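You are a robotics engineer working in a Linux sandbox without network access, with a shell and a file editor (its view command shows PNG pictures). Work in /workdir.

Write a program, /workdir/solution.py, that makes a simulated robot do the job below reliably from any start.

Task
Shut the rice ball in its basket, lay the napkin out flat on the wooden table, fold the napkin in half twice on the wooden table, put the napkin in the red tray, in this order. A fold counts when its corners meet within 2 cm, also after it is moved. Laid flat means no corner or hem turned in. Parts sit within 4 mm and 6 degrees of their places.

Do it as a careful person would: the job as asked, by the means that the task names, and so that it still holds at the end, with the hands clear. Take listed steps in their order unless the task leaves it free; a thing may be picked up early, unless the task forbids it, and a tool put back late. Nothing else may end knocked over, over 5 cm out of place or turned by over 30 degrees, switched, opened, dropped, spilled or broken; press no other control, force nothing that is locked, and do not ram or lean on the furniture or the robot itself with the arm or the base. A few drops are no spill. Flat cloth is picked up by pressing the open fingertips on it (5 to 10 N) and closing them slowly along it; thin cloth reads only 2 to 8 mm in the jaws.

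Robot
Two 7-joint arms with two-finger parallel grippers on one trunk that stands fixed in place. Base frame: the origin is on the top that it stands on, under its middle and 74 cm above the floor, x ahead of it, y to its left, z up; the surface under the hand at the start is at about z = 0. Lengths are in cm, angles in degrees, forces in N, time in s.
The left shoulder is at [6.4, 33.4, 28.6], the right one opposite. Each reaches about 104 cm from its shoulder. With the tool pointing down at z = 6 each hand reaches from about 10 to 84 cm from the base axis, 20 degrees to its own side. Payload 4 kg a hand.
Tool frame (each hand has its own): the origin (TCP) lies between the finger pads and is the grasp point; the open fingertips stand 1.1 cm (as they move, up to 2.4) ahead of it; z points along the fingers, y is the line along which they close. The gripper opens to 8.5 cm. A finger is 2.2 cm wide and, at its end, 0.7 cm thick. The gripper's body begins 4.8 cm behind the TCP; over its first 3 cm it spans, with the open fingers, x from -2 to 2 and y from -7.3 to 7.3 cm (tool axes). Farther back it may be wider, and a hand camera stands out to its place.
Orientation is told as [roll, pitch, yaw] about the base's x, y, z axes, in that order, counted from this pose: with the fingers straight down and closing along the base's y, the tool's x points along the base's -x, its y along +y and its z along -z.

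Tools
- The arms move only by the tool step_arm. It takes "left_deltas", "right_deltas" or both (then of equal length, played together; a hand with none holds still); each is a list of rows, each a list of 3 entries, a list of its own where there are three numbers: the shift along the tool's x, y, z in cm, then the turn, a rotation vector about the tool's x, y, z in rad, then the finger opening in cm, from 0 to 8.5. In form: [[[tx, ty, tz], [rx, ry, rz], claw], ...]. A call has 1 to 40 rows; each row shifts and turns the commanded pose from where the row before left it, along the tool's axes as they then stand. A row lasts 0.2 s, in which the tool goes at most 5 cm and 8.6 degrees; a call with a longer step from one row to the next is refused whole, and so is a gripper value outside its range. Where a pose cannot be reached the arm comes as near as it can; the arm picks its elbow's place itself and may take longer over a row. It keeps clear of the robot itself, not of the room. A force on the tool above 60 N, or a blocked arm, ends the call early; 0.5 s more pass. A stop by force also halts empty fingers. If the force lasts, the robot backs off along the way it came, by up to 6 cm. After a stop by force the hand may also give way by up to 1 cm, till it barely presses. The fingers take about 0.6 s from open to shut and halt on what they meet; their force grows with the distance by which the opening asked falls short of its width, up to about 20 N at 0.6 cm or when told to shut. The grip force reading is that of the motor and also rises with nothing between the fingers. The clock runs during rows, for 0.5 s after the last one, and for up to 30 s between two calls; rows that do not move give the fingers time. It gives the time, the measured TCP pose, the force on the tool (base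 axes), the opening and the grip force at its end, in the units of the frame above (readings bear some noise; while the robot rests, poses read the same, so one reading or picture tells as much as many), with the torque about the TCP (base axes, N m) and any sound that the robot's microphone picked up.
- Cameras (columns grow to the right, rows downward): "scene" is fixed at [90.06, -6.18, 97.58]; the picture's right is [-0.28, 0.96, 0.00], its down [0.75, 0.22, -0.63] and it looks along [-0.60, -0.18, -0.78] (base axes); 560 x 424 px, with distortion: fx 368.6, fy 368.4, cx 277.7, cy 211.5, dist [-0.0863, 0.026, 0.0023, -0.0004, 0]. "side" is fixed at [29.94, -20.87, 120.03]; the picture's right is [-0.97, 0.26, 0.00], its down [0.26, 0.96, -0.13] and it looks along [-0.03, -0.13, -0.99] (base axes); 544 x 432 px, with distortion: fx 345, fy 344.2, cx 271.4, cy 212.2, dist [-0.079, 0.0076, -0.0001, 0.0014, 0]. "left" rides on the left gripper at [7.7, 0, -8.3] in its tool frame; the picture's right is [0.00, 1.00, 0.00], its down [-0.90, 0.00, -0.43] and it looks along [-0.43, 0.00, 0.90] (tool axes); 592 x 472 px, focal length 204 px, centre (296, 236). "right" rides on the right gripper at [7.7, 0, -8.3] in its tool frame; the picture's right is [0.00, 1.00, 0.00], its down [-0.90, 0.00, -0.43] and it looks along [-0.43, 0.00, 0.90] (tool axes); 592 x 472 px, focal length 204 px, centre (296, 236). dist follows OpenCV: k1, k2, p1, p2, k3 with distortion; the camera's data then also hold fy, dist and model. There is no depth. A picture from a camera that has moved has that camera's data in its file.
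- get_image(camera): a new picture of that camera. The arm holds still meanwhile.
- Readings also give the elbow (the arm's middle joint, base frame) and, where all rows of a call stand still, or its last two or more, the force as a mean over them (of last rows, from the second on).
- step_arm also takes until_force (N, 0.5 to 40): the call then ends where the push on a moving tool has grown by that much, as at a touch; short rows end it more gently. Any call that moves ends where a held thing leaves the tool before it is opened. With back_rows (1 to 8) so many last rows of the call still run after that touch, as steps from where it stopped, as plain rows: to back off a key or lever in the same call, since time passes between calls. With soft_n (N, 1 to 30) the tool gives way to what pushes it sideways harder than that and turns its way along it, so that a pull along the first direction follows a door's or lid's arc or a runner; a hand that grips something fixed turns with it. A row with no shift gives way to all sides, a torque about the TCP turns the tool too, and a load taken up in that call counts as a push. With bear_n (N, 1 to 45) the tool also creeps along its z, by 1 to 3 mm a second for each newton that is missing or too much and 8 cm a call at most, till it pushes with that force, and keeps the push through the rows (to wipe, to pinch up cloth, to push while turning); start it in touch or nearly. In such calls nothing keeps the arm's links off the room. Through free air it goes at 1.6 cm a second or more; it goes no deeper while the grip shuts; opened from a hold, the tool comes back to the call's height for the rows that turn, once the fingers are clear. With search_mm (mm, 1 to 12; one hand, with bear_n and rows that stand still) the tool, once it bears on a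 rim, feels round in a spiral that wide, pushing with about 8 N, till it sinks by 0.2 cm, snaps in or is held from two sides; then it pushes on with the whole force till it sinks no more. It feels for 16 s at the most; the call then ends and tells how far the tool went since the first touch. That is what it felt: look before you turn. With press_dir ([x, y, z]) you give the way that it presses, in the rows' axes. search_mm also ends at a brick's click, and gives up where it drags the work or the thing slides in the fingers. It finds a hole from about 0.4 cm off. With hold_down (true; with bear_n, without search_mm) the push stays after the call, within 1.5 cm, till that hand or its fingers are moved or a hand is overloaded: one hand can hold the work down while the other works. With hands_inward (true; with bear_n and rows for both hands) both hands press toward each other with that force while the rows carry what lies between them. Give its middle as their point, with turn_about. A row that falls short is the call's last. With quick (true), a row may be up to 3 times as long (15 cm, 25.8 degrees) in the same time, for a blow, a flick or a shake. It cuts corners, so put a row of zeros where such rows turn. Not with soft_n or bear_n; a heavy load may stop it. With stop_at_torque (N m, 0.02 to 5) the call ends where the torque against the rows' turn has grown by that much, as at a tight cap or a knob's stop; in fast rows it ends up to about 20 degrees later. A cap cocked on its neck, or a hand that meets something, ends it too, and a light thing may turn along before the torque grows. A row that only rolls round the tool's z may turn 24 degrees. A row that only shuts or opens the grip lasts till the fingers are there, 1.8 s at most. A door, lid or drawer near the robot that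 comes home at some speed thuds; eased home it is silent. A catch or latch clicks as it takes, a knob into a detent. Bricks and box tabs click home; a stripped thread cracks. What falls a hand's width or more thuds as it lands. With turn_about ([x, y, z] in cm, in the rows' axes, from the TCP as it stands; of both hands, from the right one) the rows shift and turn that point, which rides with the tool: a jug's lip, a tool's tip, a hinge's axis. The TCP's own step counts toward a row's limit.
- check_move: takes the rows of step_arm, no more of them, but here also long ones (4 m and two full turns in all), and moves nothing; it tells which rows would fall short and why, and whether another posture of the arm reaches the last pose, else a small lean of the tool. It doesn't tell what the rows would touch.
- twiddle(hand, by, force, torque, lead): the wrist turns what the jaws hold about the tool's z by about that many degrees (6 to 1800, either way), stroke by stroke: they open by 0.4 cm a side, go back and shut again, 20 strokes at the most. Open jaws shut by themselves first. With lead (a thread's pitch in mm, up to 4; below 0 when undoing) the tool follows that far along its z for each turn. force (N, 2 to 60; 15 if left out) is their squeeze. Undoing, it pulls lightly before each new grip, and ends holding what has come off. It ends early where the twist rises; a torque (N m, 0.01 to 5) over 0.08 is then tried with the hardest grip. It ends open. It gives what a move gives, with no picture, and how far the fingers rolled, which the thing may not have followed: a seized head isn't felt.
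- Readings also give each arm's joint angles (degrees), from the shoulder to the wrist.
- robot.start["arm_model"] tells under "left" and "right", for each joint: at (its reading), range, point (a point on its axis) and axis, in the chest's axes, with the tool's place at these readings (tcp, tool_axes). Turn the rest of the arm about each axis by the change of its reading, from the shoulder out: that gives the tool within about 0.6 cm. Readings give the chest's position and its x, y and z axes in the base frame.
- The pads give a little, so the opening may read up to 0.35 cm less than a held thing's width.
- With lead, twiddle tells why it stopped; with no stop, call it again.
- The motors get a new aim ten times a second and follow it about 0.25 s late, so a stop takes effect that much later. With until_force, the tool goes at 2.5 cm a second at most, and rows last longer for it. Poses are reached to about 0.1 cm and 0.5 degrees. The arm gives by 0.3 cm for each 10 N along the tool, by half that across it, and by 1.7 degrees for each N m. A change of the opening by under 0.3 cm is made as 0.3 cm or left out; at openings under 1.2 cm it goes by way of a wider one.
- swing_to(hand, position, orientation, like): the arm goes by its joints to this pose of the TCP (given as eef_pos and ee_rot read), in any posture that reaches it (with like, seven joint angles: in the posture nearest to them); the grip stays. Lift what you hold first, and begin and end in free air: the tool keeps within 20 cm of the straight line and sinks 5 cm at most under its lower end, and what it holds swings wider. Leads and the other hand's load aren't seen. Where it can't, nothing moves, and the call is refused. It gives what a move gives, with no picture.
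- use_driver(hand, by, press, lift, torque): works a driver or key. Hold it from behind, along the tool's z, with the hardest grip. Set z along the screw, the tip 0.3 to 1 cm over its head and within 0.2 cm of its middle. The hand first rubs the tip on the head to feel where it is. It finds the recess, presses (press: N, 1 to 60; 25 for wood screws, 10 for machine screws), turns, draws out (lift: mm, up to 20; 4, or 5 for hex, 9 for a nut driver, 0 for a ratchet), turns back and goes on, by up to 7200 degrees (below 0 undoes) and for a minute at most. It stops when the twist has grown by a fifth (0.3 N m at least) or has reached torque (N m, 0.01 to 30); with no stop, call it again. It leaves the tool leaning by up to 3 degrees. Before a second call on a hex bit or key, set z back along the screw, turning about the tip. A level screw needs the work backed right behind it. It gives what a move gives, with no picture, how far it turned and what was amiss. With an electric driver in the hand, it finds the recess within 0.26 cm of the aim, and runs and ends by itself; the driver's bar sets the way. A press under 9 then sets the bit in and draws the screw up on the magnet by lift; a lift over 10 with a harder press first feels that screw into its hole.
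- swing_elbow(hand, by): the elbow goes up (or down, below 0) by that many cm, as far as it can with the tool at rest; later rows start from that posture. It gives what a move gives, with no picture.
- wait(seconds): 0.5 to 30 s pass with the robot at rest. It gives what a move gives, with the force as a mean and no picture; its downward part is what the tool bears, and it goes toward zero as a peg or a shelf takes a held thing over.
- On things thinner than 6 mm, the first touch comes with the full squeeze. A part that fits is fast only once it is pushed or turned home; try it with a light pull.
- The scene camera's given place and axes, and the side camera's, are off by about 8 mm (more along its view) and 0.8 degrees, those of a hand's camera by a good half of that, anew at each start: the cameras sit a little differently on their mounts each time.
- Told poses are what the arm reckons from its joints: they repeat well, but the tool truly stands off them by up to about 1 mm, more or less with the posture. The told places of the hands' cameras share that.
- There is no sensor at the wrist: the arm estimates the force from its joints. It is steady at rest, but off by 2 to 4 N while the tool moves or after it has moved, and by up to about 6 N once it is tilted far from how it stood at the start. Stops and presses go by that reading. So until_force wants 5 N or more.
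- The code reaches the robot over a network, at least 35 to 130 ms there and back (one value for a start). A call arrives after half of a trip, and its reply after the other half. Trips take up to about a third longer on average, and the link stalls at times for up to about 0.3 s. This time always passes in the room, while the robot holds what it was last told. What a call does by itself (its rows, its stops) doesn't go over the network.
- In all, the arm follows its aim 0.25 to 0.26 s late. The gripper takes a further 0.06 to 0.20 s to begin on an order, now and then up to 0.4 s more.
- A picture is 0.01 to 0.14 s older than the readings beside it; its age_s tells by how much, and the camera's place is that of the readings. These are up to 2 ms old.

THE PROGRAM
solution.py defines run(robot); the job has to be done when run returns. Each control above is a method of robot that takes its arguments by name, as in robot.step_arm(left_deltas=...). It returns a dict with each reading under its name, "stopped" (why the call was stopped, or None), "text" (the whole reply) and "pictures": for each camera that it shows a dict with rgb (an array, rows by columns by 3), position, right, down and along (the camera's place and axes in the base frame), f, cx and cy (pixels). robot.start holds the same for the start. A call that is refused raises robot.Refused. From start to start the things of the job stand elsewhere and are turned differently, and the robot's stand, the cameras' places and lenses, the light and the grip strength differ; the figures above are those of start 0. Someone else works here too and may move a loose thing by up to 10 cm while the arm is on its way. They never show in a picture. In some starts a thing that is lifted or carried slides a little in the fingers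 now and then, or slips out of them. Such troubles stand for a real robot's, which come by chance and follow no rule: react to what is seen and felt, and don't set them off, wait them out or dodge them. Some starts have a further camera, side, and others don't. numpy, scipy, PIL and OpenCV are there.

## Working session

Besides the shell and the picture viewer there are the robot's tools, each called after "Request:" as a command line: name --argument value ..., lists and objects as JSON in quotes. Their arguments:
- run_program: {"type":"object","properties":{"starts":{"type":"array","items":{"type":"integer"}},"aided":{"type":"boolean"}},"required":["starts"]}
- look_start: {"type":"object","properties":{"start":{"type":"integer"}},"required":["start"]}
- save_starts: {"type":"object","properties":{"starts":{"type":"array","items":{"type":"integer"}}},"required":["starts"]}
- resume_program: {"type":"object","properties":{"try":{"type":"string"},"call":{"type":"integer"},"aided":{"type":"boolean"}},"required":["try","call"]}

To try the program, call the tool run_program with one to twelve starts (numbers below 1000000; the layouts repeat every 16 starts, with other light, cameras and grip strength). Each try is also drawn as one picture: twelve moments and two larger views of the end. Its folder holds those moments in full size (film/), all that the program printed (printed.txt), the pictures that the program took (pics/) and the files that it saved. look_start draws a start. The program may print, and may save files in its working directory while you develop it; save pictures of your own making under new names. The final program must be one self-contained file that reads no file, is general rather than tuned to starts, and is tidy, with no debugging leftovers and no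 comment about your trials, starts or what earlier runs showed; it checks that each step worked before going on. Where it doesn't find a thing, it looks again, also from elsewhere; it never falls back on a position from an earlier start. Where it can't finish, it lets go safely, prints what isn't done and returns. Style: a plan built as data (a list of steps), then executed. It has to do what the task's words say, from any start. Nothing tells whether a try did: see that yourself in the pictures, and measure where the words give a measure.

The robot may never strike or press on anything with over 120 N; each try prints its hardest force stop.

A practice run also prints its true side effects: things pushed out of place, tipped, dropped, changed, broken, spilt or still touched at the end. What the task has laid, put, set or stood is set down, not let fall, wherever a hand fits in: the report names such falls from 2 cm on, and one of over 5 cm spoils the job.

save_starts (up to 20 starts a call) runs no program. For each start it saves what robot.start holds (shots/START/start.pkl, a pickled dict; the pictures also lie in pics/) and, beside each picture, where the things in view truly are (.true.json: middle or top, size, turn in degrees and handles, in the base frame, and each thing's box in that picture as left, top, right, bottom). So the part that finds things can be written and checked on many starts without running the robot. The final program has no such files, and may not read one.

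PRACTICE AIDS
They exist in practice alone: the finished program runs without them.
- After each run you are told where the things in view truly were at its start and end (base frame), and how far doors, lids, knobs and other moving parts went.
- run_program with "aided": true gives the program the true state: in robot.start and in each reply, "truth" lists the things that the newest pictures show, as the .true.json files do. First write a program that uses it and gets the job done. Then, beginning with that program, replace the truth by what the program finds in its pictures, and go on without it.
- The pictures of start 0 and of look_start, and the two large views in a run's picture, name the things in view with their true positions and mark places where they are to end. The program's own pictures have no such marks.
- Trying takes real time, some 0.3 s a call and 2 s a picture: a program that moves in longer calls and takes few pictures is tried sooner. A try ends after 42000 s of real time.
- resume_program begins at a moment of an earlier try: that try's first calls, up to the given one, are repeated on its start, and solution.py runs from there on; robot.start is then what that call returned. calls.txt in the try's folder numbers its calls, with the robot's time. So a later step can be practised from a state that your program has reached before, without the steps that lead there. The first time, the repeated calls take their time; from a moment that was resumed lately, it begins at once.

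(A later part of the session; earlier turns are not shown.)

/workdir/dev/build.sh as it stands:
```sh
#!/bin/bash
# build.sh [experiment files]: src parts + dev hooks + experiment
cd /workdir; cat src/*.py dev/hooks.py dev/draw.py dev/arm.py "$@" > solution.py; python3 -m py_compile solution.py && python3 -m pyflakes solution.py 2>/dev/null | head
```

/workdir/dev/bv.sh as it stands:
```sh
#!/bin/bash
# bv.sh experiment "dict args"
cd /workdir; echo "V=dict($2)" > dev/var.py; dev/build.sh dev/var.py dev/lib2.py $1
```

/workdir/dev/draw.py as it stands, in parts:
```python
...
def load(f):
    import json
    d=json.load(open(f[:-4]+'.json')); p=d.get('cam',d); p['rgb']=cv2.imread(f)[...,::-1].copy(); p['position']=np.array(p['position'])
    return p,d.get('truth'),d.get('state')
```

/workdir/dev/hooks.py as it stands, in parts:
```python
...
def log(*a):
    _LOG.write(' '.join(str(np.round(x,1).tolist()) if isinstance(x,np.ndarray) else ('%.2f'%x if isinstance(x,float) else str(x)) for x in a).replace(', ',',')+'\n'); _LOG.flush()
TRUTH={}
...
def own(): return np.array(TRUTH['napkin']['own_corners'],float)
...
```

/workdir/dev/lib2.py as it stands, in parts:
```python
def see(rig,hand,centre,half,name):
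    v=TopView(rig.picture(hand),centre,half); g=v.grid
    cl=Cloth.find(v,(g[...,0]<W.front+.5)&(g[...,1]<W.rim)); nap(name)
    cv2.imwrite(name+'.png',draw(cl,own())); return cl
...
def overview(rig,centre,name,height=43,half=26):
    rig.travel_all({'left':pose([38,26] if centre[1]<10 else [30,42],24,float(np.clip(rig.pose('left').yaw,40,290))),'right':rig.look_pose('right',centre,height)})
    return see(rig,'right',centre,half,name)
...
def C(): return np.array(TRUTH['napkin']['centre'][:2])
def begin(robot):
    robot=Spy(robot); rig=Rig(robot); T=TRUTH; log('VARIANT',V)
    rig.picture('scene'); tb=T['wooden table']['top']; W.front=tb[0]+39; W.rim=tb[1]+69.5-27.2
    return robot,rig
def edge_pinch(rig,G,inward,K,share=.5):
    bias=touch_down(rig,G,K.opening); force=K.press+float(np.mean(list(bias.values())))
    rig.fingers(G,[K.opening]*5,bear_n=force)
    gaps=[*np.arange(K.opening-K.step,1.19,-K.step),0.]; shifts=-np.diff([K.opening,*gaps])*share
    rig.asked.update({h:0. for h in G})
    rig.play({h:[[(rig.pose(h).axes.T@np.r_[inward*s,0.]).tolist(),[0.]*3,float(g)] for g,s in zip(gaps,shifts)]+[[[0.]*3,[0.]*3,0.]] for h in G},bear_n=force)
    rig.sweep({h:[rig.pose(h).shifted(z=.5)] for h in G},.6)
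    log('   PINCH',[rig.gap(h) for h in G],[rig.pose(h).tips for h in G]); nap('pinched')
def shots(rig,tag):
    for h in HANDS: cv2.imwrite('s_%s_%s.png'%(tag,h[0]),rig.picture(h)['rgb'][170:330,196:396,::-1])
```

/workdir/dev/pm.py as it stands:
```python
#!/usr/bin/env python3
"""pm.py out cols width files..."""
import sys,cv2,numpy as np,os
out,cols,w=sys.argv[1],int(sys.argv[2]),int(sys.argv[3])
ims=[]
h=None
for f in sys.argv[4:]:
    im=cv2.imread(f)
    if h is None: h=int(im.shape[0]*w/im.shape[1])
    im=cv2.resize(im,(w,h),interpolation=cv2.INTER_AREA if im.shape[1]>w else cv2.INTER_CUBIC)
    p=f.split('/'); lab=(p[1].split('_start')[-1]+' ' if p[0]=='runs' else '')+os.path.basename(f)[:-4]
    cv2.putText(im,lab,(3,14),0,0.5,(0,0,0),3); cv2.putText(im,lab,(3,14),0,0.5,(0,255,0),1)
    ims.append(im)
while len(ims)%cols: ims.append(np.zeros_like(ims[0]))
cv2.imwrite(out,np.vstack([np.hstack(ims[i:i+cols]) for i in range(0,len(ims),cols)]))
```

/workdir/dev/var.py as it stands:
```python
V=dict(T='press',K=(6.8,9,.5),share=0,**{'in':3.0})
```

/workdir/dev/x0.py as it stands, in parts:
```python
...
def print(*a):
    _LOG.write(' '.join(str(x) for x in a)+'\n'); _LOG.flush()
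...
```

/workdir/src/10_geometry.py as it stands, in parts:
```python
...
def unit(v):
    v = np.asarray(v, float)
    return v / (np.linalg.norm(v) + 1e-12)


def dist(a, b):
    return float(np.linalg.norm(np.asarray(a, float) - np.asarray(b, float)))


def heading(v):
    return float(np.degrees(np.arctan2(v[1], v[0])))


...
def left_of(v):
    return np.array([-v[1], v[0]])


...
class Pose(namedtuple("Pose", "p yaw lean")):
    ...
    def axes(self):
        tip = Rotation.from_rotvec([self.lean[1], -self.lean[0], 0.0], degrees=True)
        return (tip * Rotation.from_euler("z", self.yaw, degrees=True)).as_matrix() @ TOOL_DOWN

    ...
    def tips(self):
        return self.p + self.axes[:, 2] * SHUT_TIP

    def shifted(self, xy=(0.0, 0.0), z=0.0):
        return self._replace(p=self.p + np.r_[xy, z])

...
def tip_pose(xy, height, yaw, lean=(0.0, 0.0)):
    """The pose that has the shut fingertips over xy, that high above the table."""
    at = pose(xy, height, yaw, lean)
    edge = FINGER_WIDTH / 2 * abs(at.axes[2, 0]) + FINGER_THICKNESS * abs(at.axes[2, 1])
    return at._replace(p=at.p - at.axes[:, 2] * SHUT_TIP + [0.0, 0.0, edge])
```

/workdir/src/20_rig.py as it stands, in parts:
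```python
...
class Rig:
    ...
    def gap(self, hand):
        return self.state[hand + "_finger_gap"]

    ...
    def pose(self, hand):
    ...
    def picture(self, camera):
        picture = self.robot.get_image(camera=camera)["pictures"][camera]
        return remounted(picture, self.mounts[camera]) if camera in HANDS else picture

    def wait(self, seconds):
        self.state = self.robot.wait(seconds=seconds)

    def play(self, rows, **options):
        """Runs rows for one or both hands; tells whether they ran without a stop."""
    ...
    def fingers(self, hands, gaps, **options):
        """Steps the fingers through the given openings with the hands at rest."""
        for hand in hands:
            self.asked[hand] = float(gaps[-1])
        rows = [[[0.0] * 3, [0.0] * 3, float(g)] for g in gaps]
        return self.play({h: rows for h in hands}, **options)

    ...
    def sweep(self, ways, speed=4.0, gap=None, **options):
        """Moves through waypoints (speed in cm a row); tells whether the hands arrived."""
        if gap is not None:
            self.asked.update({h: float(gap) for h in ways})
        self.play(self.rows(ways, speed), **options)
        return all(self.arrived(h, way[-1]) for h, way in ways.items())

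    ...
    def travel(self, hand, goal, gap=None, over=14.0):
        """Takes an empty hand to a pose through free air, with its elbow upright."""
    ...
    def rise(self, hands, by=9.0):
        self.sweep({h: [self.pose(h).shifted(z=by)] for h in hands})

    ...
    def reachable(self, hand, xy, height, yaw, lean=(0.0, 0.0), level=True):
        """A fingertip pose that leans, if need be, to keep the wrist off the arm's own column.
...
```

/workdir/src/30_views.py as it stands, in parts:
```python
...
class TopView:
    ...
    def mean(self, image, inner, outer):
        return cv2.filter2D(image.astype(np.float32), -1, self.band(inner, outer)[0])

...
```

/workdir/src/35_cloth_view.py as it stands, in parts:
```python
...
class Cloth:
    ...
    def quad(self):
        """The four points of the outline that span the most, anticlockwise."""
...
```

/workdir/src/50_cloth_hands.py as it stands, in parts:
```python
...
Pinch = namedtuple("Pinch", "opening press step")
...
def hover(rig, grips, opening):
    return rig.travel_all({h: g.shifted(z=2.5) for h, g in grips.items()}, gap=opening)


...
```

```bash
cd /workdir && python3 - <<'E'
import json,glob
t=json.load(open(sorted(glob.glob('shots/0/pics/*side*.true.json'))[0]))
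print(json.dumps(t)[:3000])
E
ls runs | tail -30; nproc; cat dev/mock.py | head -60
```

```text
{"time_s": 0.0, "things": [{"name": "rice basket", "centre": [42.8, -52.2, 4.0], "size": [9.0, 9.0, 8.0], "yaw": 108.0, "tilt": 0, "foot_top_z": [0.0, 8.0], "box": [198, 163, 226, 194]}, {"name": "sticky rice ball", "centre": [53.8, -67.6, 2.8], "size": [5.4, 5.4, 4.4], "yaw": 100.0, "tilt": 18, "foot_top_z": [-0.4, 6.0], "box": [164, 138, 180, 154]}, {"name": "woven lid", "centre": [36.8, -77.9, 3.7], "size": [9.4, 9.4, 6.0], "yaw": -43.0, "tilt": 10, "foot_top_z": [-0.3, 7.8], "box": [198, 93, 226, 123]}, {"name": "napkin", "centre": [16.2, -72.6, 1.8], "corners": [[25.5, -76.9, 1.8], [20.3, -62.1, 0.6], [0.8, -65.4, 0.2], [7.2, -82.6, 0.1]], "top_z": 5.9, "own_corners": [[19.8, -67.7, 0.1], [25.5, -76.9, 1.8], [16.2, -82.4, 0.1], [0.8, -65.4, 0.2]], "lies_open": 0.35, "box": [243, 78, 317, 139]}, {"name": "wooden table", "top": [16.5, -22.5, 0.0], "size": [139.0, 78.0], "yaw": -90.0}, {"name": "rice tray", "top": [35.7, 5.5, 0.4], "size": [24.2, 24.2], "yaw": 95.0}, {"name": "rice board", "centre": [45.1, -74.0, 0.5], "size": [21.0, 11.0, 1.0], "yaw": 78.0, "tilt": 0, "foot_top_z": [0.0, 1.0], "box": [178, 99, 210, 155]}, {"name": "red tray", "centre": [35.7, 5.5, 1.0], "size": [25.0, 25.0, 2.0], "yaw": 95.0, "tilt": 0, "foot_top_z": [0.0, 2.0], "box": [228, 291, 322, 386]}]}
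010_start18
010_start19
010_start22
010_start23
010_start24
010_start25
010_start26
010_start27
010_start28
010_start29
011_start5
012_start8
013_start5
014_start8
015_start8
016_start5
017_start8
018_start8
019_start8
020_start8
021_start8
022_start8
023_start8
024_start8
025_start8
026_start8
027_start8
028_start8
029_start8
030_start8
2
"""Kinematic stand-in that only exercises code paths: mock.py start"""
import pickle,sys,json,os,copy,numpy as np,cv2
from scipy.spatial.transform import Rotation as R
n=int(sys.argv[1]); src=open('/workdir/solution.py').read()
st=pickle.load(open('/workdir/shots/%d/start.pkl'%n,'rb'))
things={t['name']:t for f in ('scene','left','right') for t in json.load(open('/workdir/shots/%d/pics/000_%s.true.json'%(n,f)))['things']}
os.makedirs('/tmp/mock',exist_ok=True); os.chdir('/tmp/mock'); os.system('rm -f /tmp/mock/*')
G={}; exec(compile(src,'solution.py','exec'),G)
D=np.diag([-1.,1,-1])
class Robot:
    class Refused(Exception): pass
    def __init__(s):
        s.s={k:v for k,v in st.items() if k!='pictures'}; s.start=dict(st,truth=list(things.values())); s.c=np.array(things['napkin']['centre'][:2]) if not os.environ.get("FLAT") else np.array([35.,-2.]); s.a=0.; s.n=0
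        s.arms={h:G['Arm'](st,h) for h in ('left','right')}
    def out(s):
        s.s['time_s']+=0.5; nap=things['napkin']; c,si=np.cos(s.a),np.sin(s.a)
        nap['own_corners']=[[*(s.c+17.5*np.array([c*a-si*b,si*a+c*b])).round(1).tolist(),0.1] for a,b in ((1,1),(-1,1),(-1,-1),(1,-1))]; nap['centre']=[*s.c,0]; nap['lies_open']=1.0 if s.s['time_s']>150 else 0.5
        return dict(copy.deepcopy(s.s),stopped=None,text='',truth=list(things.values()),pictures={})
    def put(s,h,p,M):
        s.s[h+'_eef_pos']=list(map(float,p)); s.s[h+'_ee_rot']=R.from_matrix(M@D).as_euler('xyz',degrees=True).tolist()
        a=s.arms[h]; b=a.bearing(p-M[:,2]*31); yaw=np.degrees(np.arctan2(-M[1,0],-M[0,0])); j=(yaw-b)%360-180
        if abs(j)>172: print('WRIST STOP',h,np.round(p),round(yaw),'call',s.n)
        if np.linalg.norm(p-M[:,2]*31-a.shoulder)<24.5: print('TOO NEAR',h,np.round(p),'call',s.n)
        s.s[h+'_joint angles']=[0]*6+[j*a.axes[0,2]]; s.s[h+'_elbow']=[*(a.base+0.3*((p-M[:,2]*31)[:2]-a.base)),60]
    def get(s,h): return np.array(s.s[h+'_eef_pos']),R.from_euler('xyz',s.s[h+'_ee_rot'],degrees=True).as_matrix()@D
    def step_arm(s,left_deltas=None,right_deltas=None,**o):
        s.n+=1; json.dumps([left_deltas,right_deltas,o])
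        if left_deltas and right_deltas: assert len(left_deltas)==len(right_deltas)
        for h,rows in (('left',left_deltas),('right',right_deltas)):
            if not rows: continue
            assert 1<=len(rows)<=40; p,M=s.get(h)
            for t,r,g in rows:
                assert np.linalg.norm(t)<=5 and np.linalg.norm(r)<=np.radians(8.6) and 0<=g<=8.5,(t,r,g)
                p=p+M@t; M=M@R.from_rotvec(r).as_matrix(); s.put(h,p,M)
                if h=='right' and g==0 and p[2]>40: s.c=np.array([things['wooden table']['top'][0]+19,-4])
            s.s[h+'_finger_gap']=max(g,0.2)
        if 'bear_n' in o: assert 1<=o['bear_n']<=45
        s.s['time_s']+=0.2*len(left_deltas or right_deltas); return s.out()
    def swing_to(s,hand,position,orientation,like=None):
        s.n+=1; print('swing',hand,'call',s.n); s.put(hand,np.array(position),R.from_euler('xyz',orientation,degrees=True).as_matrix()@D); s.s['time_s']+=6; return s.out()
    def swing_elbow(s,hand,by): s.n+=1; return s.out()
    def wait(s,seconds): s.n+=1; assert seconds>=.5; return s.out()
    def get_image(s,camera):
        s.n+=1; pic=dict(st['pictures'][camera])
        if camera in ('left','right'):
            p,M=s.get(camera); A=np.array([[0,1,0],[-.9026,0,-.4305],[-.4305,0,.9026]])@M.T; c=p+M@[7.7,0,-8.3]
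            v,u=np.mgrid[0:472,0:592]; d=np.stack([(u-296)/204,(v-236)/204,np.ones(u.shape)],-1)@A; P=c+d*(-c[2]/np.minimum(d[...,2:],-1e-3))
            q=(P[...,:2]-s.c+17.5)/1.75; ins=((q>0)&(q<20)).all(-1); k=(q//1%2).sum(-1).astype(int)
            im=np.where(ins[...,None],np.array([[235,232,225],[185,185,200],[70,95,175]])[k],[215,175,125]).astype(np.uint8)
            pic.update(rgb=cv2.GaussianBlur(im,(0,0),.7),position=c,right=A[0],down=A[1],along=A[2])
        return dict(s.out(),pictures={camera:pic})
r=Robot(); G['run'](r); print('done',r.s['time_s'],r.n)
```

```bash
cd /workdir && for r in 024 026 027; do echo == $r; grep -E "VARIANT|NAP|MISS|PINCH" runs/${r}_start8/log.txt | cut -c1-170 | head -12; done; echo == 030; grep -E "VARIANT|REL|PINCH" runs/030_start8/log.txt | cut -c1-170; ls runs/027_start8; python3 dev/pm.py v/a.png 3 1200 runs/027_start8/f2.png runs/027_start8/s_1pinch_r.png runs/027_start8/s_2open_r.png runs/027_start8/s_3swept_r.png runs/027_start8/s_3swept_l.png runs/030_start8/f3.png
```

```text
== 024
VARIANT {'K': (4.0,8,0.4)}
   NAP f1 [[17.1,-5.7,0.1],[52.7,-6.2,0.1],[52.1,-6.7,0.1],[17.2,-5.8,0.9]] 0.50 top 1.40
   PINCH [0.21,0.44] [array([49.43263079, 9.31115919, 0.10004851]),array([49.15862542,-4.70587388, 0.11001866])]
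   NAP pinched [[17.4,-5.7,0.1],[49.4,-6.1,0.1],[49.3,-5.3,1.6],[17.5,-5.8,0.9]] 0.47 top 1.80
   NAP over [[17.4,-5.8,0.1],[21.5,-5.4,2.1],[21.5,-4.5,3.8],[17.6,-6.0,0.9]] 0.25 top 4.00
   NAP down [[17.2,-5.8,0.1],[21.6,-5.3,0.6],[21.5,-4.4,2.3],[17.3,-6.1,0.6]] 0.25 top 2.60
   NAP opened [[17.2,-5.8,0.1],[22.7,-5.1,1.4],[22.7,-5.4,2.6],[17.3,-5.9,1.0]] 0.25 top 3.50
   NAP swept [[17.2,-5.9,0.1],[16.8,-5.1,1.4],[16.0,-5.4,0.6],[17.2,-6.3,0.2]] 0.25 top 1.80
   NAP f2 [[17.2,-5.9,0.1],[17.3,-5.1,1.6],[16.3,-5.5,1.1],[17.2,-6.3,0.2]] 0.25 top 2.10
   MISS fold2 [0.4,1.2,1.4,1.5,1.7,1.8] top 2.10
== 026
VARIANT {'sweep': ((0,1.0),(7.5,1.1)),'li': 2.8,'over': -0.6}
   NAP f1 [[17.1,-5.7,0.1],[52.7,-6.2,0.1],[52.1,-6.7,0.1],[17.2,-5.8,0.9]] 0.50 top 1.40
   PINCH [0.28,0.44] [array([49.36041789, 8.24709898, 0.1300597 ]),array([49.20563533,-4.72418556, 0.11000746])]
   NAP pinched [[17.6,-5.6,0.1],[49.4,-6.0,0.1],[49.3,-6.6,0.5],[17.7,-5.7,0.9]] 0.46 top 1.70
   NAP down [[18.3,-5.7,0.1],[22.1,-5.5,0.7],[22.0,-6.1,1.1],[18.4,-5.8,0.9]] 0.25 top 2.40
   NAP opened [[18.4,-5.6,0.1],[23.8,-4.3,1.5],[23.9,-5.3,1.8],[18.5,-5.7,0.9]] 0.26 top 3.00
   NAP swept [[18.3,-6.0,0.1],[19.4,-6.1,1.7],[19.4,-6.5,1.7],[18.4,-6.2,0.7]] 0.26 top 1.70
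   MISS fold2 [0.4,0.6,1.4,1.5,2.0,2.0] top 1.80
   NAP f2 [[18.3,-6.0,0.1],[19.5,-6.1,1.7],[19.4,-6.5,1.7],[18.4,-6.2,0.7]] 0.26 top 1.80
   PINCH [0.21,0.44] [array([31.20409602, 8.94136024, 0.28001866]),array([30.95097367,-4.40685853, 0.39007463])]
   NAP pinched [[16.7,-6.0,0.1],[18.8,-6.0,1.8],[17.8,-6.3,1.8],[16.8,-6.2,0.8]] 0.23 top 2.10
   NAP hung [[19.7,-19.2,1.3],[17.4,-17.7,3.9],[17.5,-17.7,2.5],[18.3,-18.4,2.1]] 0.08 top 17.90
== 027
VARIANT {'li': 1.8,'over': 0}
   NAP f1 [[17.1,-5.7,0.1],[52.7,-6.2,0.1],[52.1,-6.7,0.1],[17.2,-5.8,0.9]] 0.50 top 1.40
   PINCH [0.99,0.71] [array([49.43572488, 9.14008955, 0.11000373]),array([49.21336259,-4.66461876, 0.13016792])]
   NAP pinched [[17.3,-5.7,0.1],[49.3,-6.0,0.0],[49.7,-6.2,1.6],[17.5,-5.8,0.9]] 0.47 top 1.90
   NAP down [[17.1,-5.3,0.1],[21.4,-5.5,0.6],[21.4,-4.9,2.4],[17.4,-5.4,1.1]] 0.26 top 2.60
   NAP opened [[17.1,-5.4,0.1],[23.1,-4.4,2.2],[23.0,-5.0,3.3],[17.3,-5.4,1.1]] 0.26 top 3.30
   NAP swept [[17.1,-5.5,0.1],[18.0,-4.5,1.5],[17.2,-5.1,1.0],[17.2,-5.7,0.9]] 0.26 top 1.70
   NAP patted [[17.1,-5.5,0.1],[17.9,-4.6,0.7],[17.1,-5.2,0.4],[17.2,-5.8,0.4]] 0.26 top 1.70
   MISS fold2 [0.6,0.6,0.9,1.3,1.7,2.1] top 1.70
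   NAP f2 [[17.1,-5.5,0.1],[18.2,-4.6,1.6],[17.2,-5.1,0.9],[17.2,-5.7,0.7]] 0.26 top 1.70
== 030
VARIANT {'T': 'press','K': (6.8,9,0.5),'share': 0,'in': 3.0}
   REL start [[1.1,0.9,1.5],[0.1,0.4,0.8],[0.1,-0.2,0.6]] max 2.1 top 1.70
   PINCH [0.39,0.85] [array([31.61, 8.92, 0.33]),array([31.43146288,-4.33569415, 0.29001866])]
   REL pinched [[1.4,0.9,1.6],[-0.1,0.8,1.0],[0.0,-0.1,0.6]] max 2.3 top 3.40
   REL hung [[-2.5,0.9,2.5],[-1.8,1.1,0.6],[-1.8,-0.2,0.6]] max 3.6 top 20.60
   REL laid [[1.4,1.8,1.5],[-0.3,1.9,1.0],[-0.1,0.3,1.1]] max 2.7 top 3.60
   REL end [[1.3,1.9,1.4],[-0.3,2.1,0.9],[-0.2,0.4,1.0]] max 2.7 top 2.90
calls.txt
f1.png
f2.png
film
film.png
log.txt
p001_scene.json
p001_scene.png
p002_right.json
p002_right.png
p010_left.json
p010_left.png
p011_right.json
p011_right.png
p014_left.json
p014_left.png
p015_right.json
p015_right.png
p019_left.json
p019_left.png
p020_right.json
p020_right.png
p022_right.json
p022_right.png
pics
printed.txt
s_1pinch_l.png
s_1pinch_r.png
s_2open_l.png
s_2open_r.png
s_3swept_l.png
s_3swept_r.png
solution.py
```

View /workdir/v/a.png

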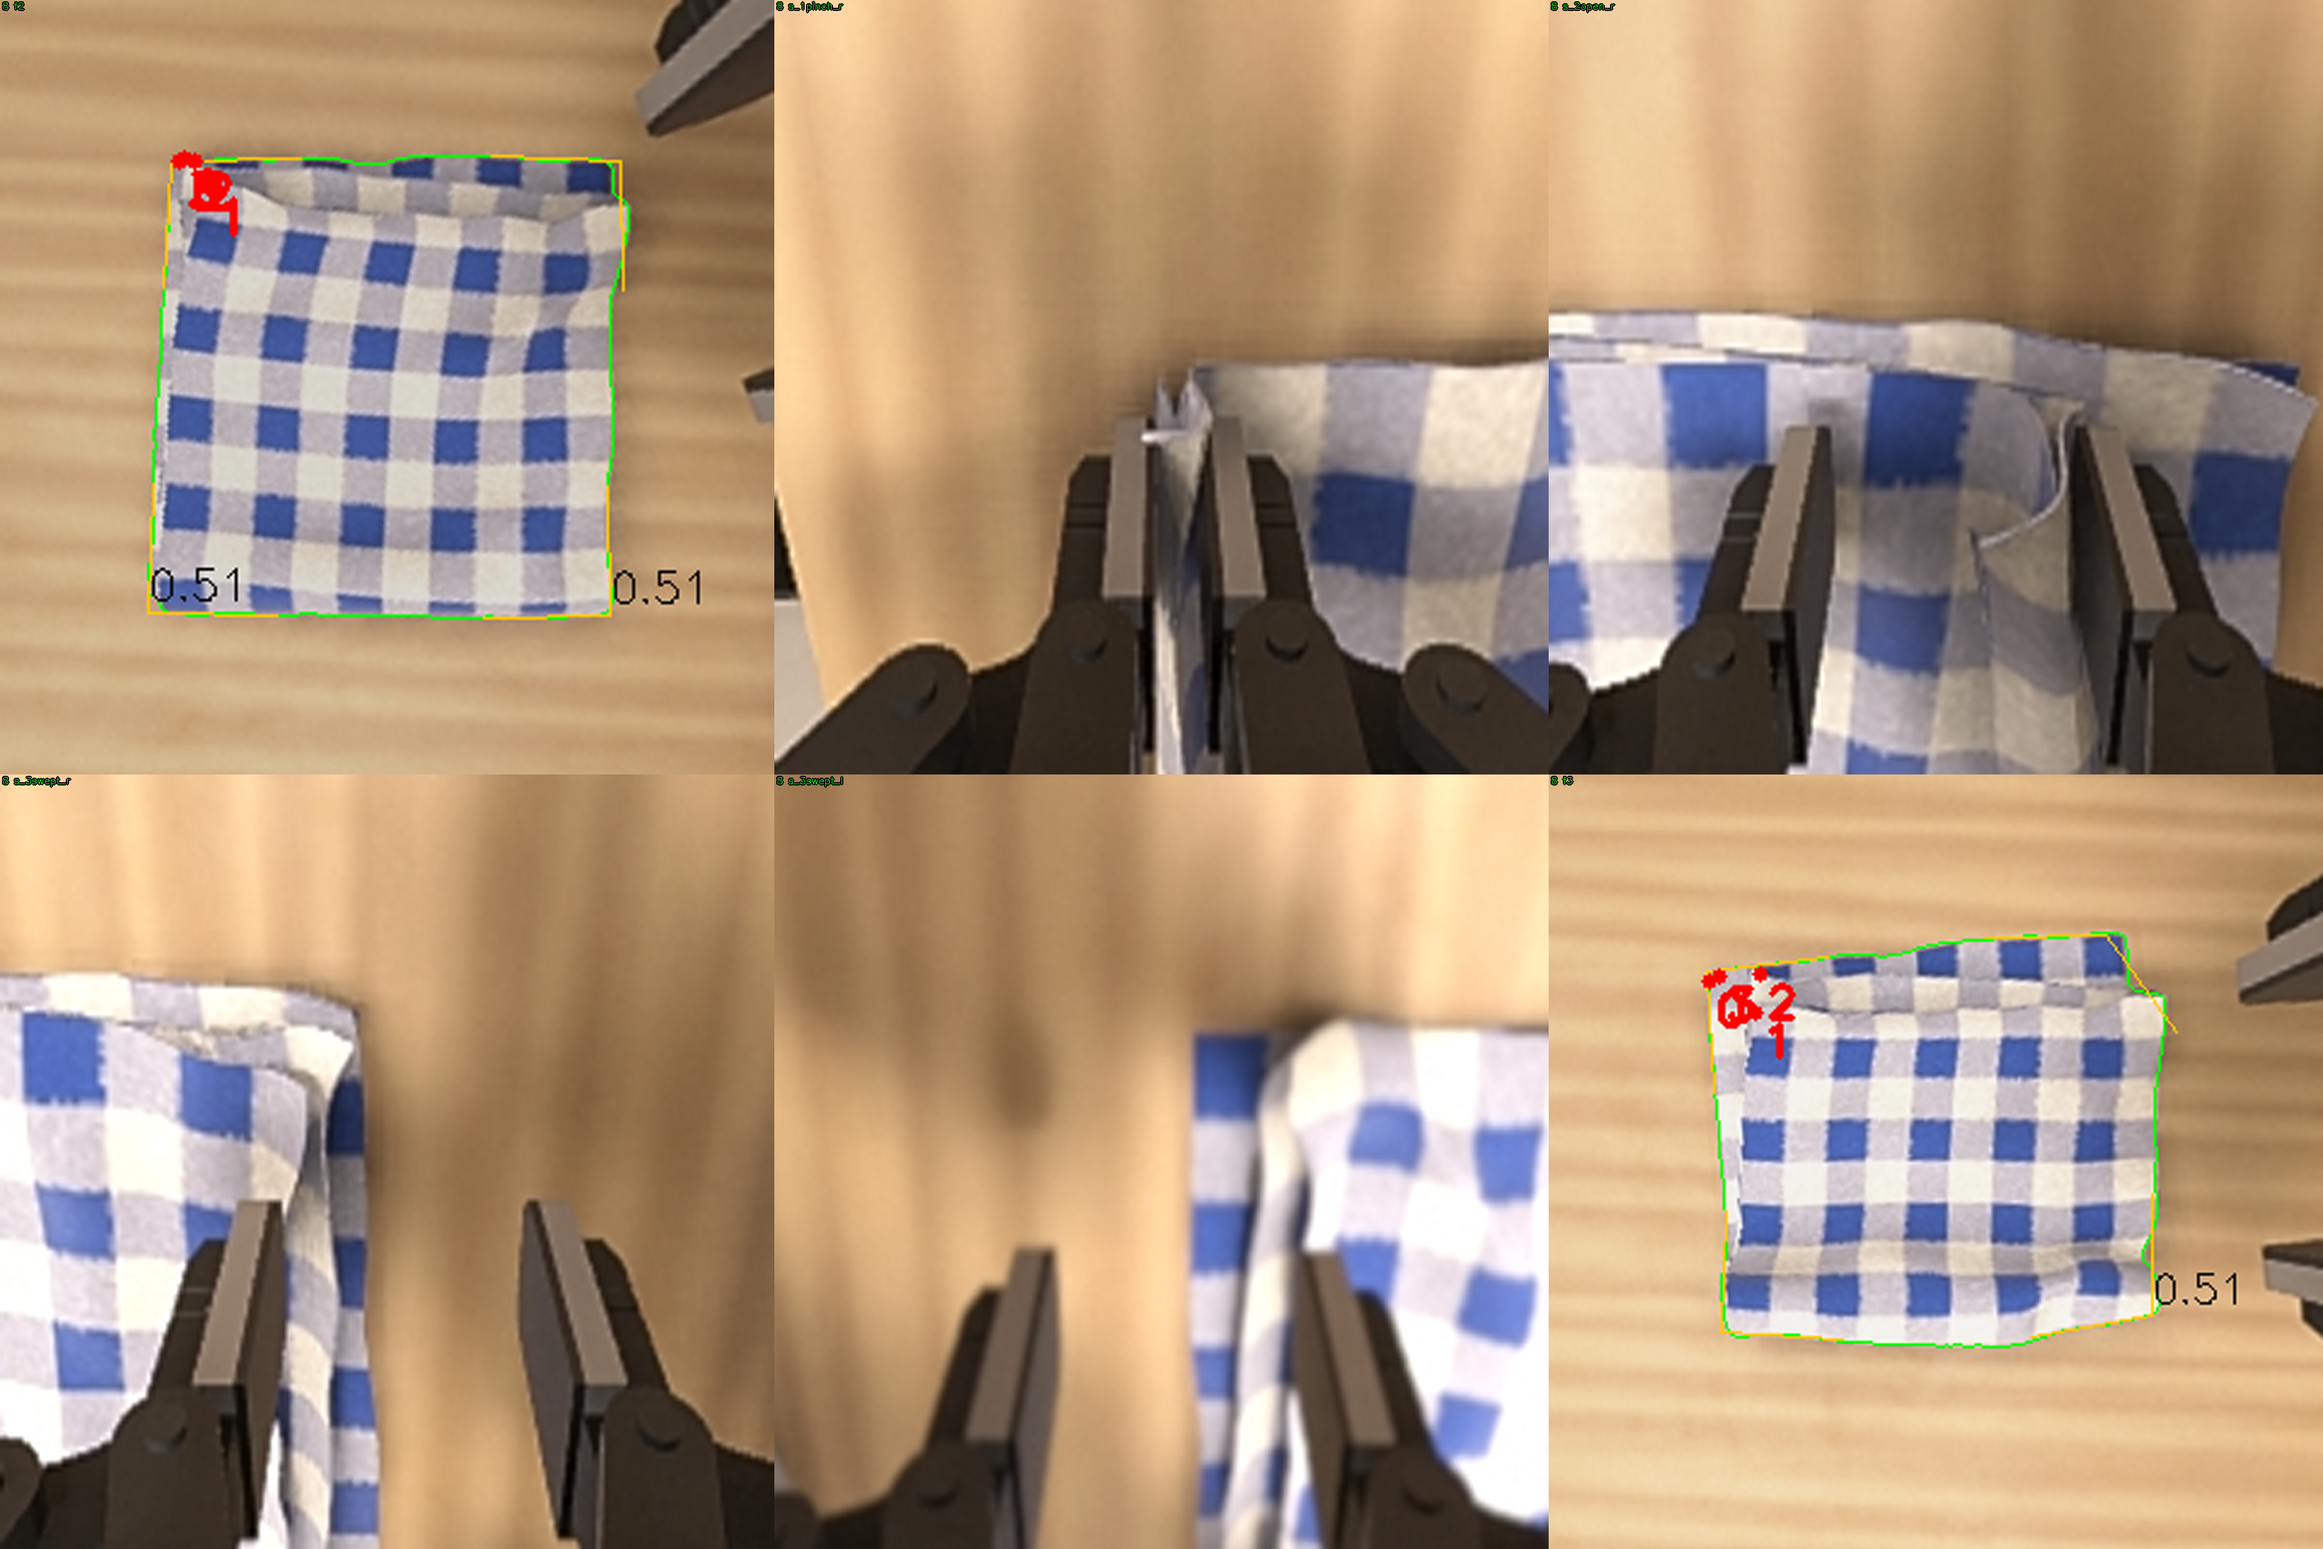

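```bash
cd /workdir
cat > dev/e16.py <<'E'
def rel(tag):
    oc=own(); log('   REL',tag,oc[0],np.round(oc-oc[0],1)[1:],'max %.1f'%max(dist(a,b) for a in oc for b in oc),'top',TRUTH['napkin']['top_z'])
def open_toward(rig,hands,way,opening,**o):
    gaps=np.linspace(1.3,opening,max(4,int(opening))); shifts=np.diff([0,*gaps])/2; rig.asked.update({h:opening for h in hands})
    rig.play({h:[[(rig.pose(h).axes.T@np.r_[way*t,0.]).tolist(),[0.]*3,float(g)] for g,t in zip(gaps,shifts)] for h in hands},**o)
def run(robot):
    robot,rig=begin(robot); see(rig,'right',C(),26,'f1'); K=Pinch(*V.get('K',(4,8,.4)))
    oc=own()[:,:2]; f=oc[np.argsort(oc[:,0])]; front,rear=f[2:],f[:2]; u=unit(rear.mean(0)-front.mean(0))
    hem=front.mean(0); hem=hem+u*min((front-hem)@u); e=left_of(u); e=e*np.sign(e[1]); out=V.get('out',.4); sp=V.get('splay',0)
    spots=[('right',8.7,-1)] if V.get('one') else [('left',17.4-V.get('li',1.6),1),('right',V.get('ri',1.6),-1)]
    G={h:rig.reachable(h,hem+e*y+u*(K.opening/2-out),0,heading(-e*k),-e*k*sp) for h,y,k in spots}
    hover(rig,G,K.opening); edge_pinch(rig,G,u,K,V.get('share',.5)); shots(rig,'1pinch')
    P={h:rig.pose(h) for h in G}; g=K.opening-out; travel=35-2*g+V.get('over',0); H=V.get('H',8)
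    def at(s,z,pitch=0): return {h:tip_pose(P[h].tips[:2]+u*s,z,P[h].yaw,P[h].lean+u*pitch) for h in G}
    def go(st,speed=2.): rig.sweep({h:[s[h] for s in st] for h in G},speed)
    if V.get('S'):
        L=35-g; x0=V.get('x0',12)
        go([at(0,2),at(x0*.5,L*.6),at(x0,L+2.5)],3.5); rel('hung'); rig.wait(1.)
        go([at(x0+4,L-.5),at(x0+12,L-9),at(x0+20.5,L-17.5)],2.2); rel('half'); rig.picture('scene')
        oc=own()[:,:2]; low=oc[np.argsort(own()[:,2])[:2]].mean(0); s1=float((low-P['right'].tips[:2])@u)+g; s0=x0+20.5; z0=L-17.5
        go([at(s0+(s1-s0)*a,z) for a,z in ((.3,z0*.8),(.7,z0*.45),(1,2),(1,.6))],2.); rel('down')
        open_toward(rig,G,-u,K.opening+.5); rel('opened')
    else:
        pt=V.get('pitch',0)
        go([at(travel*a,z,pt*b) for a,z,b in ((.02,2,0),(.15,H*.7,0),(.5,H,.5),(.85,H*.7,1),(1,2.5,1),(1,V.get('down',.9),1))]); rel('down')
        op=V.get('op',4); open_toward(rig,G,u*V.get('ow',-1),op); rel('opened'); shots(rig,'2open')
        go([at(travel+s,z,pt) for s,z in V.get('sweep',((op/2+3,1.2),))],1.); rel('swept')
    rig.rise(G,5); shots(rig,'3swept'); overview(rig,C(),'f2',30,15); rel('end')
E
dev/bv.sh dev/e16.py "K=(7.4,8,.5),op=3,ow=0,sweep=((3,1.2),(10,1.2))"
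```

```text
(no output)
```

Request:
resume_program --try "015_start8" --call 76 --aided true

```text
start 8: the program ran to its end; ended at 202 s after 21 calls; force stops 0; side effects: rice tray was pushed out of place; picture: runs/031_start8/film.png
truly, at the start (base frame, cm): rice basket middle [43.1, -49.0, 4.0], turned 123.0 degrees; sticky rice ball middle [48.7, -63.7, 3.2], turned 20.0 degrees; woven lid middle [40.3, -83.8, 3.6], turned 51.0 degrees; napkin middle [21.2, -77.9, 1.6], its own corners [[25.7, -77.8, 0.1], [26.7, -87.9, 1.8], [17.1, -89.8, 0.1], [12.7, -62.8, 0.3]], 36% lying open; wooden table top [16.5, -22.5, 0.0], turned -90.0 degrees; rice tray top [35.8, 3.7, 0.4], turned 58.0 degrees; red tray middle [35.8, 3.7, 1.0], turned 58.0 degrees; rice board middle [43.3, -70.4, 0.5], turned 82.0 degrees
truly, at the end (base frame, cm): rice basket middle [43.1, -49.0, 4.0], turned 123.0 degrees; sticky rice ball middle [48.7, -63.7, 3.2], turned 20.0 degrees; woven lid middle [40.3, -83.8, 3.6], turned 51.0 degrees; napkin middle [26.1, 2.1, 0.3], its own corners [[17.3, -5.8, 0.1], [19.7, -5.0, 1.1], [16.3, -4.9, 0.9], [17.4, -6.0, 0.9]], 27% lying open; wooden table top [16.5, -22.5, 0.0], turned -90.0 degrees; rice tray top [35.7, 32.5, 0.4], turned 90.0 degrees; red tray middle [35.7, 32.5, 1.0], turned 90.0 degrees
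```

```bash
cd /workdir && dev/bv.sh dev/e16.py "one=1,op=3,ow=0,sweep=((6,1.2),)"
```

```text
(no output)
```

Request:
resume_program --try "015_start8" --call 76 --aided true

```text
start 8: the program ran to its end; ended at 185 s after 19 calls; force stops 0; side effects: rice tray was pushed out of place; picture: runs/032_start8/film.png
truly, at the start (base frame, cm): rice basket middle [43.1, -49.0, 4.0], turned 123.0 degrees; sticky rice ball middle [48.7, -63.7, 3.2], turned 20.0 degrees; woven lid middle [40.3, -83.8, 3.6], turned 51.0 degrees; napkin middle [21.2, -77.9, 1.6], its own corners [[25.7, -77.8, 0.1], [26.7, -87.9, 1.8], [17.1, -89.8, 0.1], [12.7, -62.8, 0.3]], 36% lying open; wooden table top [16.5, -22.5, 0.0], turned -90.0 degrees; rice tray top [35.8, 3.7, 0.4], turned 58.0 degrees; red tray middle [35.8, 3.7, 1.0], turned 58.0 degrees; rice board middle [43.3, -70.4, 0.5], turned 82.0 degrees
truly, at the end (base frame, cm): rice basket middle [43.1, -49.0, 4.0], turned 123.0 degrees; sticky rice ball middle [48.7, -63.7, 3.2], turned 20.0 degrees; woven lid middle [40.3, -83.8, 3.6], turned 51.0 degrees; napkin middle [26.0, 2.4, 0.3], its own corners [[17.4, -5.7, 0.1], [18.1, -5.5, 0.7], [17.2, -5.6, 0.8], [17.5, -5.9, 0.7]], 25% lying open; wooden table top [16.5, -22.5, 0.0], turned -90.0 degrees; rice tray top [35.7, 32.5, 0.4], turned 90.0 degrees; red tray middle [35.7, 32.5, 1.0], turned 90.0 degrees
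```

```bash
cd /workdir && dev/bv.sh dev/e16.py "ri=5,li=2,splay=8,op=3,ow=0,sweep=((6,1.2),)"
```

```text
(no output)
```

Request:
resume_program --try "015_start8" --call 76 --aided true

```text
start 8: the program ran to its end; ended at 199 s after 21 calls; force stops 0; side effects: rice tray was pushed out of place; picture: runs/033_start8/film.png
truly, at the start (base frame, cm): rice basket middle [43.1, -49.0, 4.0], turned 123.0 degrees; sticky rice ball middle [48.7, -63.7, 3.2], turned 20.0 degrees; woven lid middle [40.3, -83.8, 3.6], turned 51.0 degrees; napkin middle [21.2, -77.9, 1.6], its own corners [[25.7, -77.8, 0.1], [26.7, -87.9, 1.8], [17.1, -89.8, 0.1], [12.7, -62.8, 0.3]], 36% lying open; wooden table top [16.5, -22.5, 0.0], turned -90.0 degrees; rice tray top [35.8, 3.7, 0.4], turned 58.0 degrees; red tray middle [35.8, 3.7, 1.0], turned 58.0 degrees; rice board middle [43.3, -70.4, 0.5], turned 82.0 degrees
truly, at the end (base frame, cm): rice basket middle [43.1, -49.0, 4.0], turned 123.0 degrees; sticky rice ball middle [48.7, -63.7, 3.2], turned 20.0 degrees; woven lid middle [40.3, -83.8, 3.6], turned 51.0 degrees; napkin middle [25.1, 2.6, 0.4], its own corners [[17.6, -5.6, 0.1], [16.8, -4.5, 0.8], [15.9, -5.5, 1.7], [17.6, -5.9, 0.5]], 25% lying open; wooden table top [16.5, -22.5, 0.0], turned -90.0 degrees; rice tray top [35.7, 32.5, 0.4], turned 90.0 degrees; red tray middle [35.7, 32.5, 1.0], turned 90.0 degrees
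```

```bash
cd /workdir && dev/bv.sh dev/e16.py "S=1,x0=6"
```

```text
(no output)
```

Request:
resume_program --try "015_start8" --call 76 --aided true

```text
start 8: the program ran to its end; ended at 204 s after 22 calls; force stops 0; side effects: rice tray was pushed out of place; picture: runs/034_start8/film.png
truly, at the start (base frame, cm): rice basket middle [43.1, -49.0, 4.0], turned 123.0 degrees; sticky rice ball middle [48.7, -63.7, 3.2], turned 20.0 degrees; woven lid middle [40.3, -83.8, 3.6], turned 51.0 degrees; napkin middle [21.2, -77.9, 1.6], its own corners [[25.7, -77.8, 0.1], [26.7, -87.9, 1.8], [17.1, -89.8, 0.1], [12.7, -62.8, 0.3]], 36% lying open; wooden table top [16.5, -22.5, 0.0], turned -90.0 degrees; rice tray top [35.8, 3.7, 0.4], turned 58.0 degrees; red tray middle [35.8, 3.7, 1.0], turned 58.0 degrees; rice board middle [43.3, -70.4, 0.5], turned 82.0 degrees
truly, at the end (base frame, cm): rice basket middle [43.1, -49.0, 4.0], turned 123.0 degrees; sticky rice ball middle [48.7, -63.7, 3.2], turned 20.0 degrees; woven lid middle [40.3, -83.8, 3.6], turned 51.0 degrees; napkin middle [32.2, 2.7, 0.4], its own corners [[42.5, -3.9, 0.6], [39.6, -5.7, 0.3], [39.6, -6.2, 0.4], [40.2, -4.9, 0.1]], 27% lying open; wooden table top [16.5, -22.5, 0.0], turned -90.0 degrees; rice tray top [35.7, 32.5, 0.4], turned 90.0 degrees; red tray middle [35.7, 32.5, 1.0], turned 90.0 degrees
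```

```bash
cd /workdir && for d in $(ls -d runs/* | tail -4); do echo $d; grep -E "REL|PINCH" $d/log.txt | cut -c4-120; done; python3 dev/pm.py v/a.png 4 380 $(for d in $(ls -d runs/* | tail -4); do echo $d/f2.png; done)
```

```text
runs/031_start8
PINCH [0.28,0.69] [array([46.0442754 , 9.50992537, 0.11000373]),array([45.80717611,-4.62602321, 0.11006344])]
REL down [17.3,-5.8,0.1] [[7.5,0.4,0.5],[7.5,-0.2,0.8],[0.1,-0.1,0.8]] max 7.5 top 3.90
REL opened [17.3,-5.8,0.1] [[8.6,0.5,0.5],[8.5,0.1,1.1],[0.1,-0.1,0.8]] max 8.6 top 3.80
REL swept [17.3,-5.8,0.1] [[2.4,0.8,1.0],[-1.0,0.9,0.8],[0.1,-0.2,0.8]] max 3.4 top 1.90
REL end [17.3,-5.8,0.1] [[2.4,0.8,1.0],[-1.0,0.9,0.8],[0.1,-0.2,0.8]] max 3.4 top 1.90
runs/032_start8
PINCH [0.44] [array([49.26587385, 2.30862541, 0.05001866])]
REL down [17.4,-5.6,0.1] [[9.0,3.8,2.0],[6.8,0.6,2.1],[0.1,-0.1,0.8]] max 10.0 top 2.70
REL opened [17.4,-5.7,0.1] [[1.6,0.6,2.8],[1.5,0.1,3.0],[0.1,-0.1,0.9]] max 3.4 top 3.10
REL swept [17.4,-5.7,0.1] [[0.7,0.2,0.6],[-0.2,0.1,0.7],[0.1,-0.2,0.6]] max 0.9 top 1.70
REL end [17.4,-5.7,0.1] [[0.7,0.2,0.6],[-0.2,0.1,0.7],[0.1,-0.2,0.6]] max 0.9 top 1.70
runs/033_start8
PINCH [0.23,0.44] [array([49.34252523, 8.91936869, 0.28385801]),array([49.19167541,-1.14900373, 0.18384693])]
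REL down [17.6,-5.6,0.1] [[5.5,1.1,1.1],[5.1,0.2,1.5],[0.1,-0.1,0.9]] max 5.7 top 2.50
REL opened [17.6,-5.6,0.1] [[6.2,0.6,0.5],[5.4,-0.1,1.2],[0.1,-0.2,0.8]] max 6.2 top 3.00
REL swept [17.6,-5.6,0.1] [[2.3,1.9,3.2],[1.5,0.4,2.9],[0.0,-0.3,0.6]] max 4.4 top 3.30
REL end [17.6,-5.6,0.1] [[-0.8,1.1,0.7],[-1.7,0.1,1.6],[0.0,-0.3,0.4]] max 2.3 top 2.40
runs/034_start8
PINCH [0.21,0.39] [array([49.41837112, 9.33127073, 0.11002985]),array([49.19863977,-4.62590401, 0.11001866])]
REL hung [43.7,-4.2,0.7] [[-0.3,-1.6,32.5],[-0.6,-2.3,33.5],[-1.4,-0.1,0.7]] max 33.6 top 35.40
REL half [42.5,-3.9,0.5] [[-19.5,-1.6,12.7],[-19.7,-2.2,13.7],[-2.4,-1.0,-0.4]] max 24.1 top 15.40
REL down [42.5,-3.9,0.5] [[-4.4,-1.8,-0.4],[-4.7,-2.4,0.5],[-2.4,-1.0,-0.4]] max 5.3 top 2.80
REL opened [42.5,-3.9,0.6] [[-2.9,-1.8,-0.3],[-2.9,-2.3,-0.2],[-2.3,-1.0,-0.5]] max 3.7 top 2.70
REL end [42.5,-3.9,0.6] [[-2.9,-1.8,-0.3],[-2.9,-2.3,-0.2],[-2.3,-1.0,-0.5]] max 3.7 top 2.70
```

View /workdir/v/a.png

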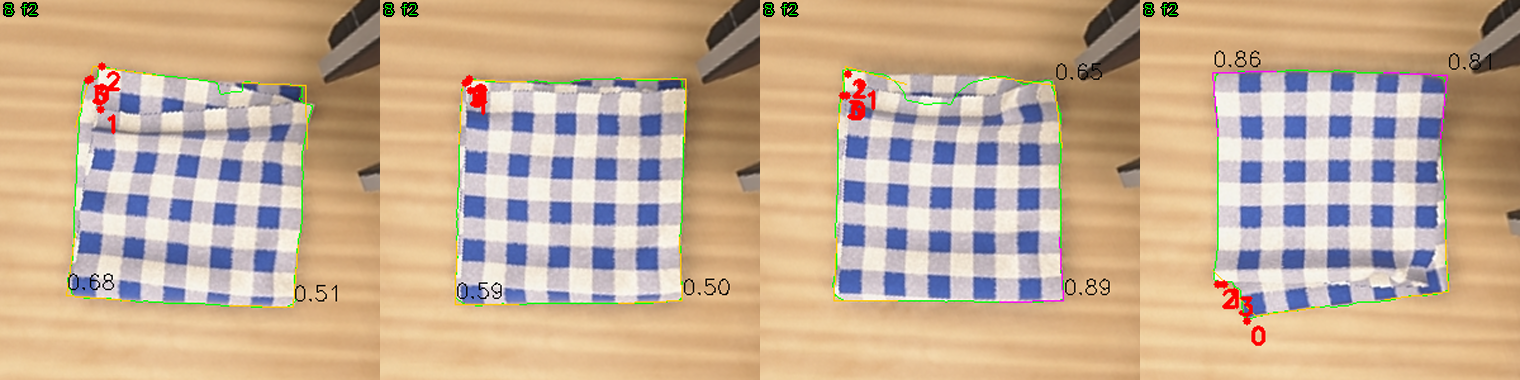

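```bash
cd /workdir
cat > dev/e17.py <<'E'
def run(robot):
    robot,rig=begin(robot); rig.travel('right',pose([30,-25],20,rig.pose('right').yaw))
    tr=TRUTH['red tray']; c=np.array(tr['centre'][:2]); p=c-[0,12.3]
    rig.travel('left',pose(p,7,180),gap=4); rig.go('left',pose(p,3.4,180),speed=2.5); rig.fingers(['left'],[0,0])
    rig.go('left',pose([49.5,p[1]],3.4,180),pose([49.5,2.7-12.3],3.4,180),pose([48.5,2.7-12.3],3.4,180),speed=3)
    rig.fingers(['left'],[4]); rig.rise(['left']); overview(rig,C(),'f2',30,15); log(TRUTH['red tray'])
E
dev/bv.sh dev/e17.py ""
cat > dev/e18.py <<'E'
def rel(tag):
    oc=own(); log('   REL',tag,oc[0],np.round(oc-oc[0],1)[1:],'max %.1f'%max(dist(a,b) for a in oc for b in oc),'top',TRUTH['napkin']['top_z'])
def jaw_rows(rig,hands,way,gaps,first,share,**o):
    shifts=np.diff([first,*gaps])*share; rig.asked.update({h:float(gaps[-1]) for h in hands})
    rig.play({h:[[(rig.pose(h).axes.T@np.r_[way*t,0.]).tolist(),[0.]*3,float(g)] for g,t in zip(gaps,shifts)] for h in hands},**o)
def run(robot):
    robot,rig=begin(robot); cl=see(rig,'right',C(),15,'f2'); Q=cl.quad(); rel('start'); K=Pinch(*V['K'])
    o=np.argsort(Q[:,0]); b,a=sorted(Q[o[2:]],key=lambda p:p[1]); e=unit(b-a); u=-left_of(e); log('   Q',a,b)
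    spots=[('left',a+e*2,1),('right',b-e*2,-1)] if V.get('two') else [('right',(a+b)/2,-1)]
    G={h:rig.reachable(h,p+u*V['inn'],0,heading(e*k)) for h,p,k in spots}; hover(rig,G,K.opening)
    if 'z' in V:
        rig.sweep({h:[g.shifted(z=V['z']-1.3*(K.opening/8.5)**3)] for h,g in G.items()},2.)
        jaw_rows(rig,G,-u,[*np.arange(K.opening-K.step,1.19,-K.step),0.,0.],K.opening,V.get('share',0)); log('   PINCH',[rig.gap(h) for h in G])
    else: edge_pinch(rig,G,u,K,V.get('share',0))
    rel('pinched'); shots(rig,'1pinch'); P={h:rig.pose(h) for h in G}; H=V.get('H',6)
    def at(s,z): return {h:tip_pose(P[h].tips[:2]-u*s,z,P[h].yaw,P[h].lean) for h in G}
    def go(st,speed=2.): rig.sweep({h:[s[h] for s in st] for h in G},speed)
    run_=TRUTH['red tray']['centre'][0]-C()[0]+V.get('more',1.5)
    go([at(0,H*.6),at(1.5,H),at(10,H)]); rel('rim'); rig.picture('scene'); shots(rig,'2rim')
    go([at(run_-4,H*.8),at(run_,1.0)]); rel('laid'); log('   HELD',[rig.gap(h) for h in G])
    jaw_rows(rig,G,-u,np.linspace(1.3,V.get('op',4),5),0,V.get('os',0)); rel('opened'); rig.rise(G)
    overview(rig,C(),'f3',30,16); rel('end')
E
```

```text
(no output)
```

Request:
resume_program --try "032_start8" --call 95 --aided true

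```text
start 8: the program ran to its end; ended at 211 s after 11 calls; force stops 0; side effects: rice tray was pushed out of place; picture: runs/035_start8/film.png
truly, at the start (base frame, cm): rice basket middle [43.1, -49.0, 4.0], turned 123.0 degrees; sticky rice ball middle [48.7, -63.7, 3.2], turned 20.0 degrees; woven lid middle [40.3, -83.8, 3.6], turned 51.0 degrees; napkin middle [21.2, -77.9, 1.6], its own corners [[25.7, -77.8, 0.1], [26.7, -87.9, 1.8], [17.1, -89.8, 0.1], [12.7, -62.8, 0.3]], 36% lying open; wooden table top [16.5, -22.5, 0.0], turned -90.0 degrees; rice tray top [35.8, 3.7, 0.4], turned 58.0 degrees; red tray middle [35.8, 3.7, 1.0], turned 58.0 degrees; rice board middle [43.3, -70.4, 0.5], turned 82.0 degrees
truly, at the end (base frame, cm): rice basket middle [43.1, -49.0, 4.0], turned 123.0 degrees; sticky rice ball middle [48.7, -63.7, 3.2], turned 20.0 degrees; woven lid middle [40.3, -83.8, 3.6], turned 51.0 degrees; napkin middle [26.0, 2.4, 0.3], its own corners [[17.4, -5.7, 0.1], [18.1, -5.5, 0.7], [17.2, -5.6, 0.8], [17.5, -5.9, 0.7]], 25% lying open; wooden table top [16.5, -22.5, 0.0], turned -90.0 degrees; rice tray top [48.5, 2.7, 0.4], turned 90.0 degrees; red tray middle [48.5, 2.7, 1.0], turned 90.0 degrees
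```

```bash
cd /workdir && tail -3 runs/035_start8/calls.txt | cut -c1-150; tail -2 runs/035_start8/log.txt | cut -c1-200; dev/bv.sh dev/e18.py "K=(6.8,9,.5),inn=3.0"
```

```text
104 207.2 s step_arm
105 210.8 s step_arm
106 210.9 s get_image
   NAP f2 [[17.4,-5.7,0.1],[18.1,-5.5,0.7],[17.2,-5.6,0.8],[17.5,-5.9,0.7]] 0.25 top 1.70
{'name': 'red tray','centre': [48.5,2.7,1.0],'size': [25.0,25.0,2.0],'yaw': 90.0,'tilt': 0,'foot_top_z': [0.0,2.0]}
```

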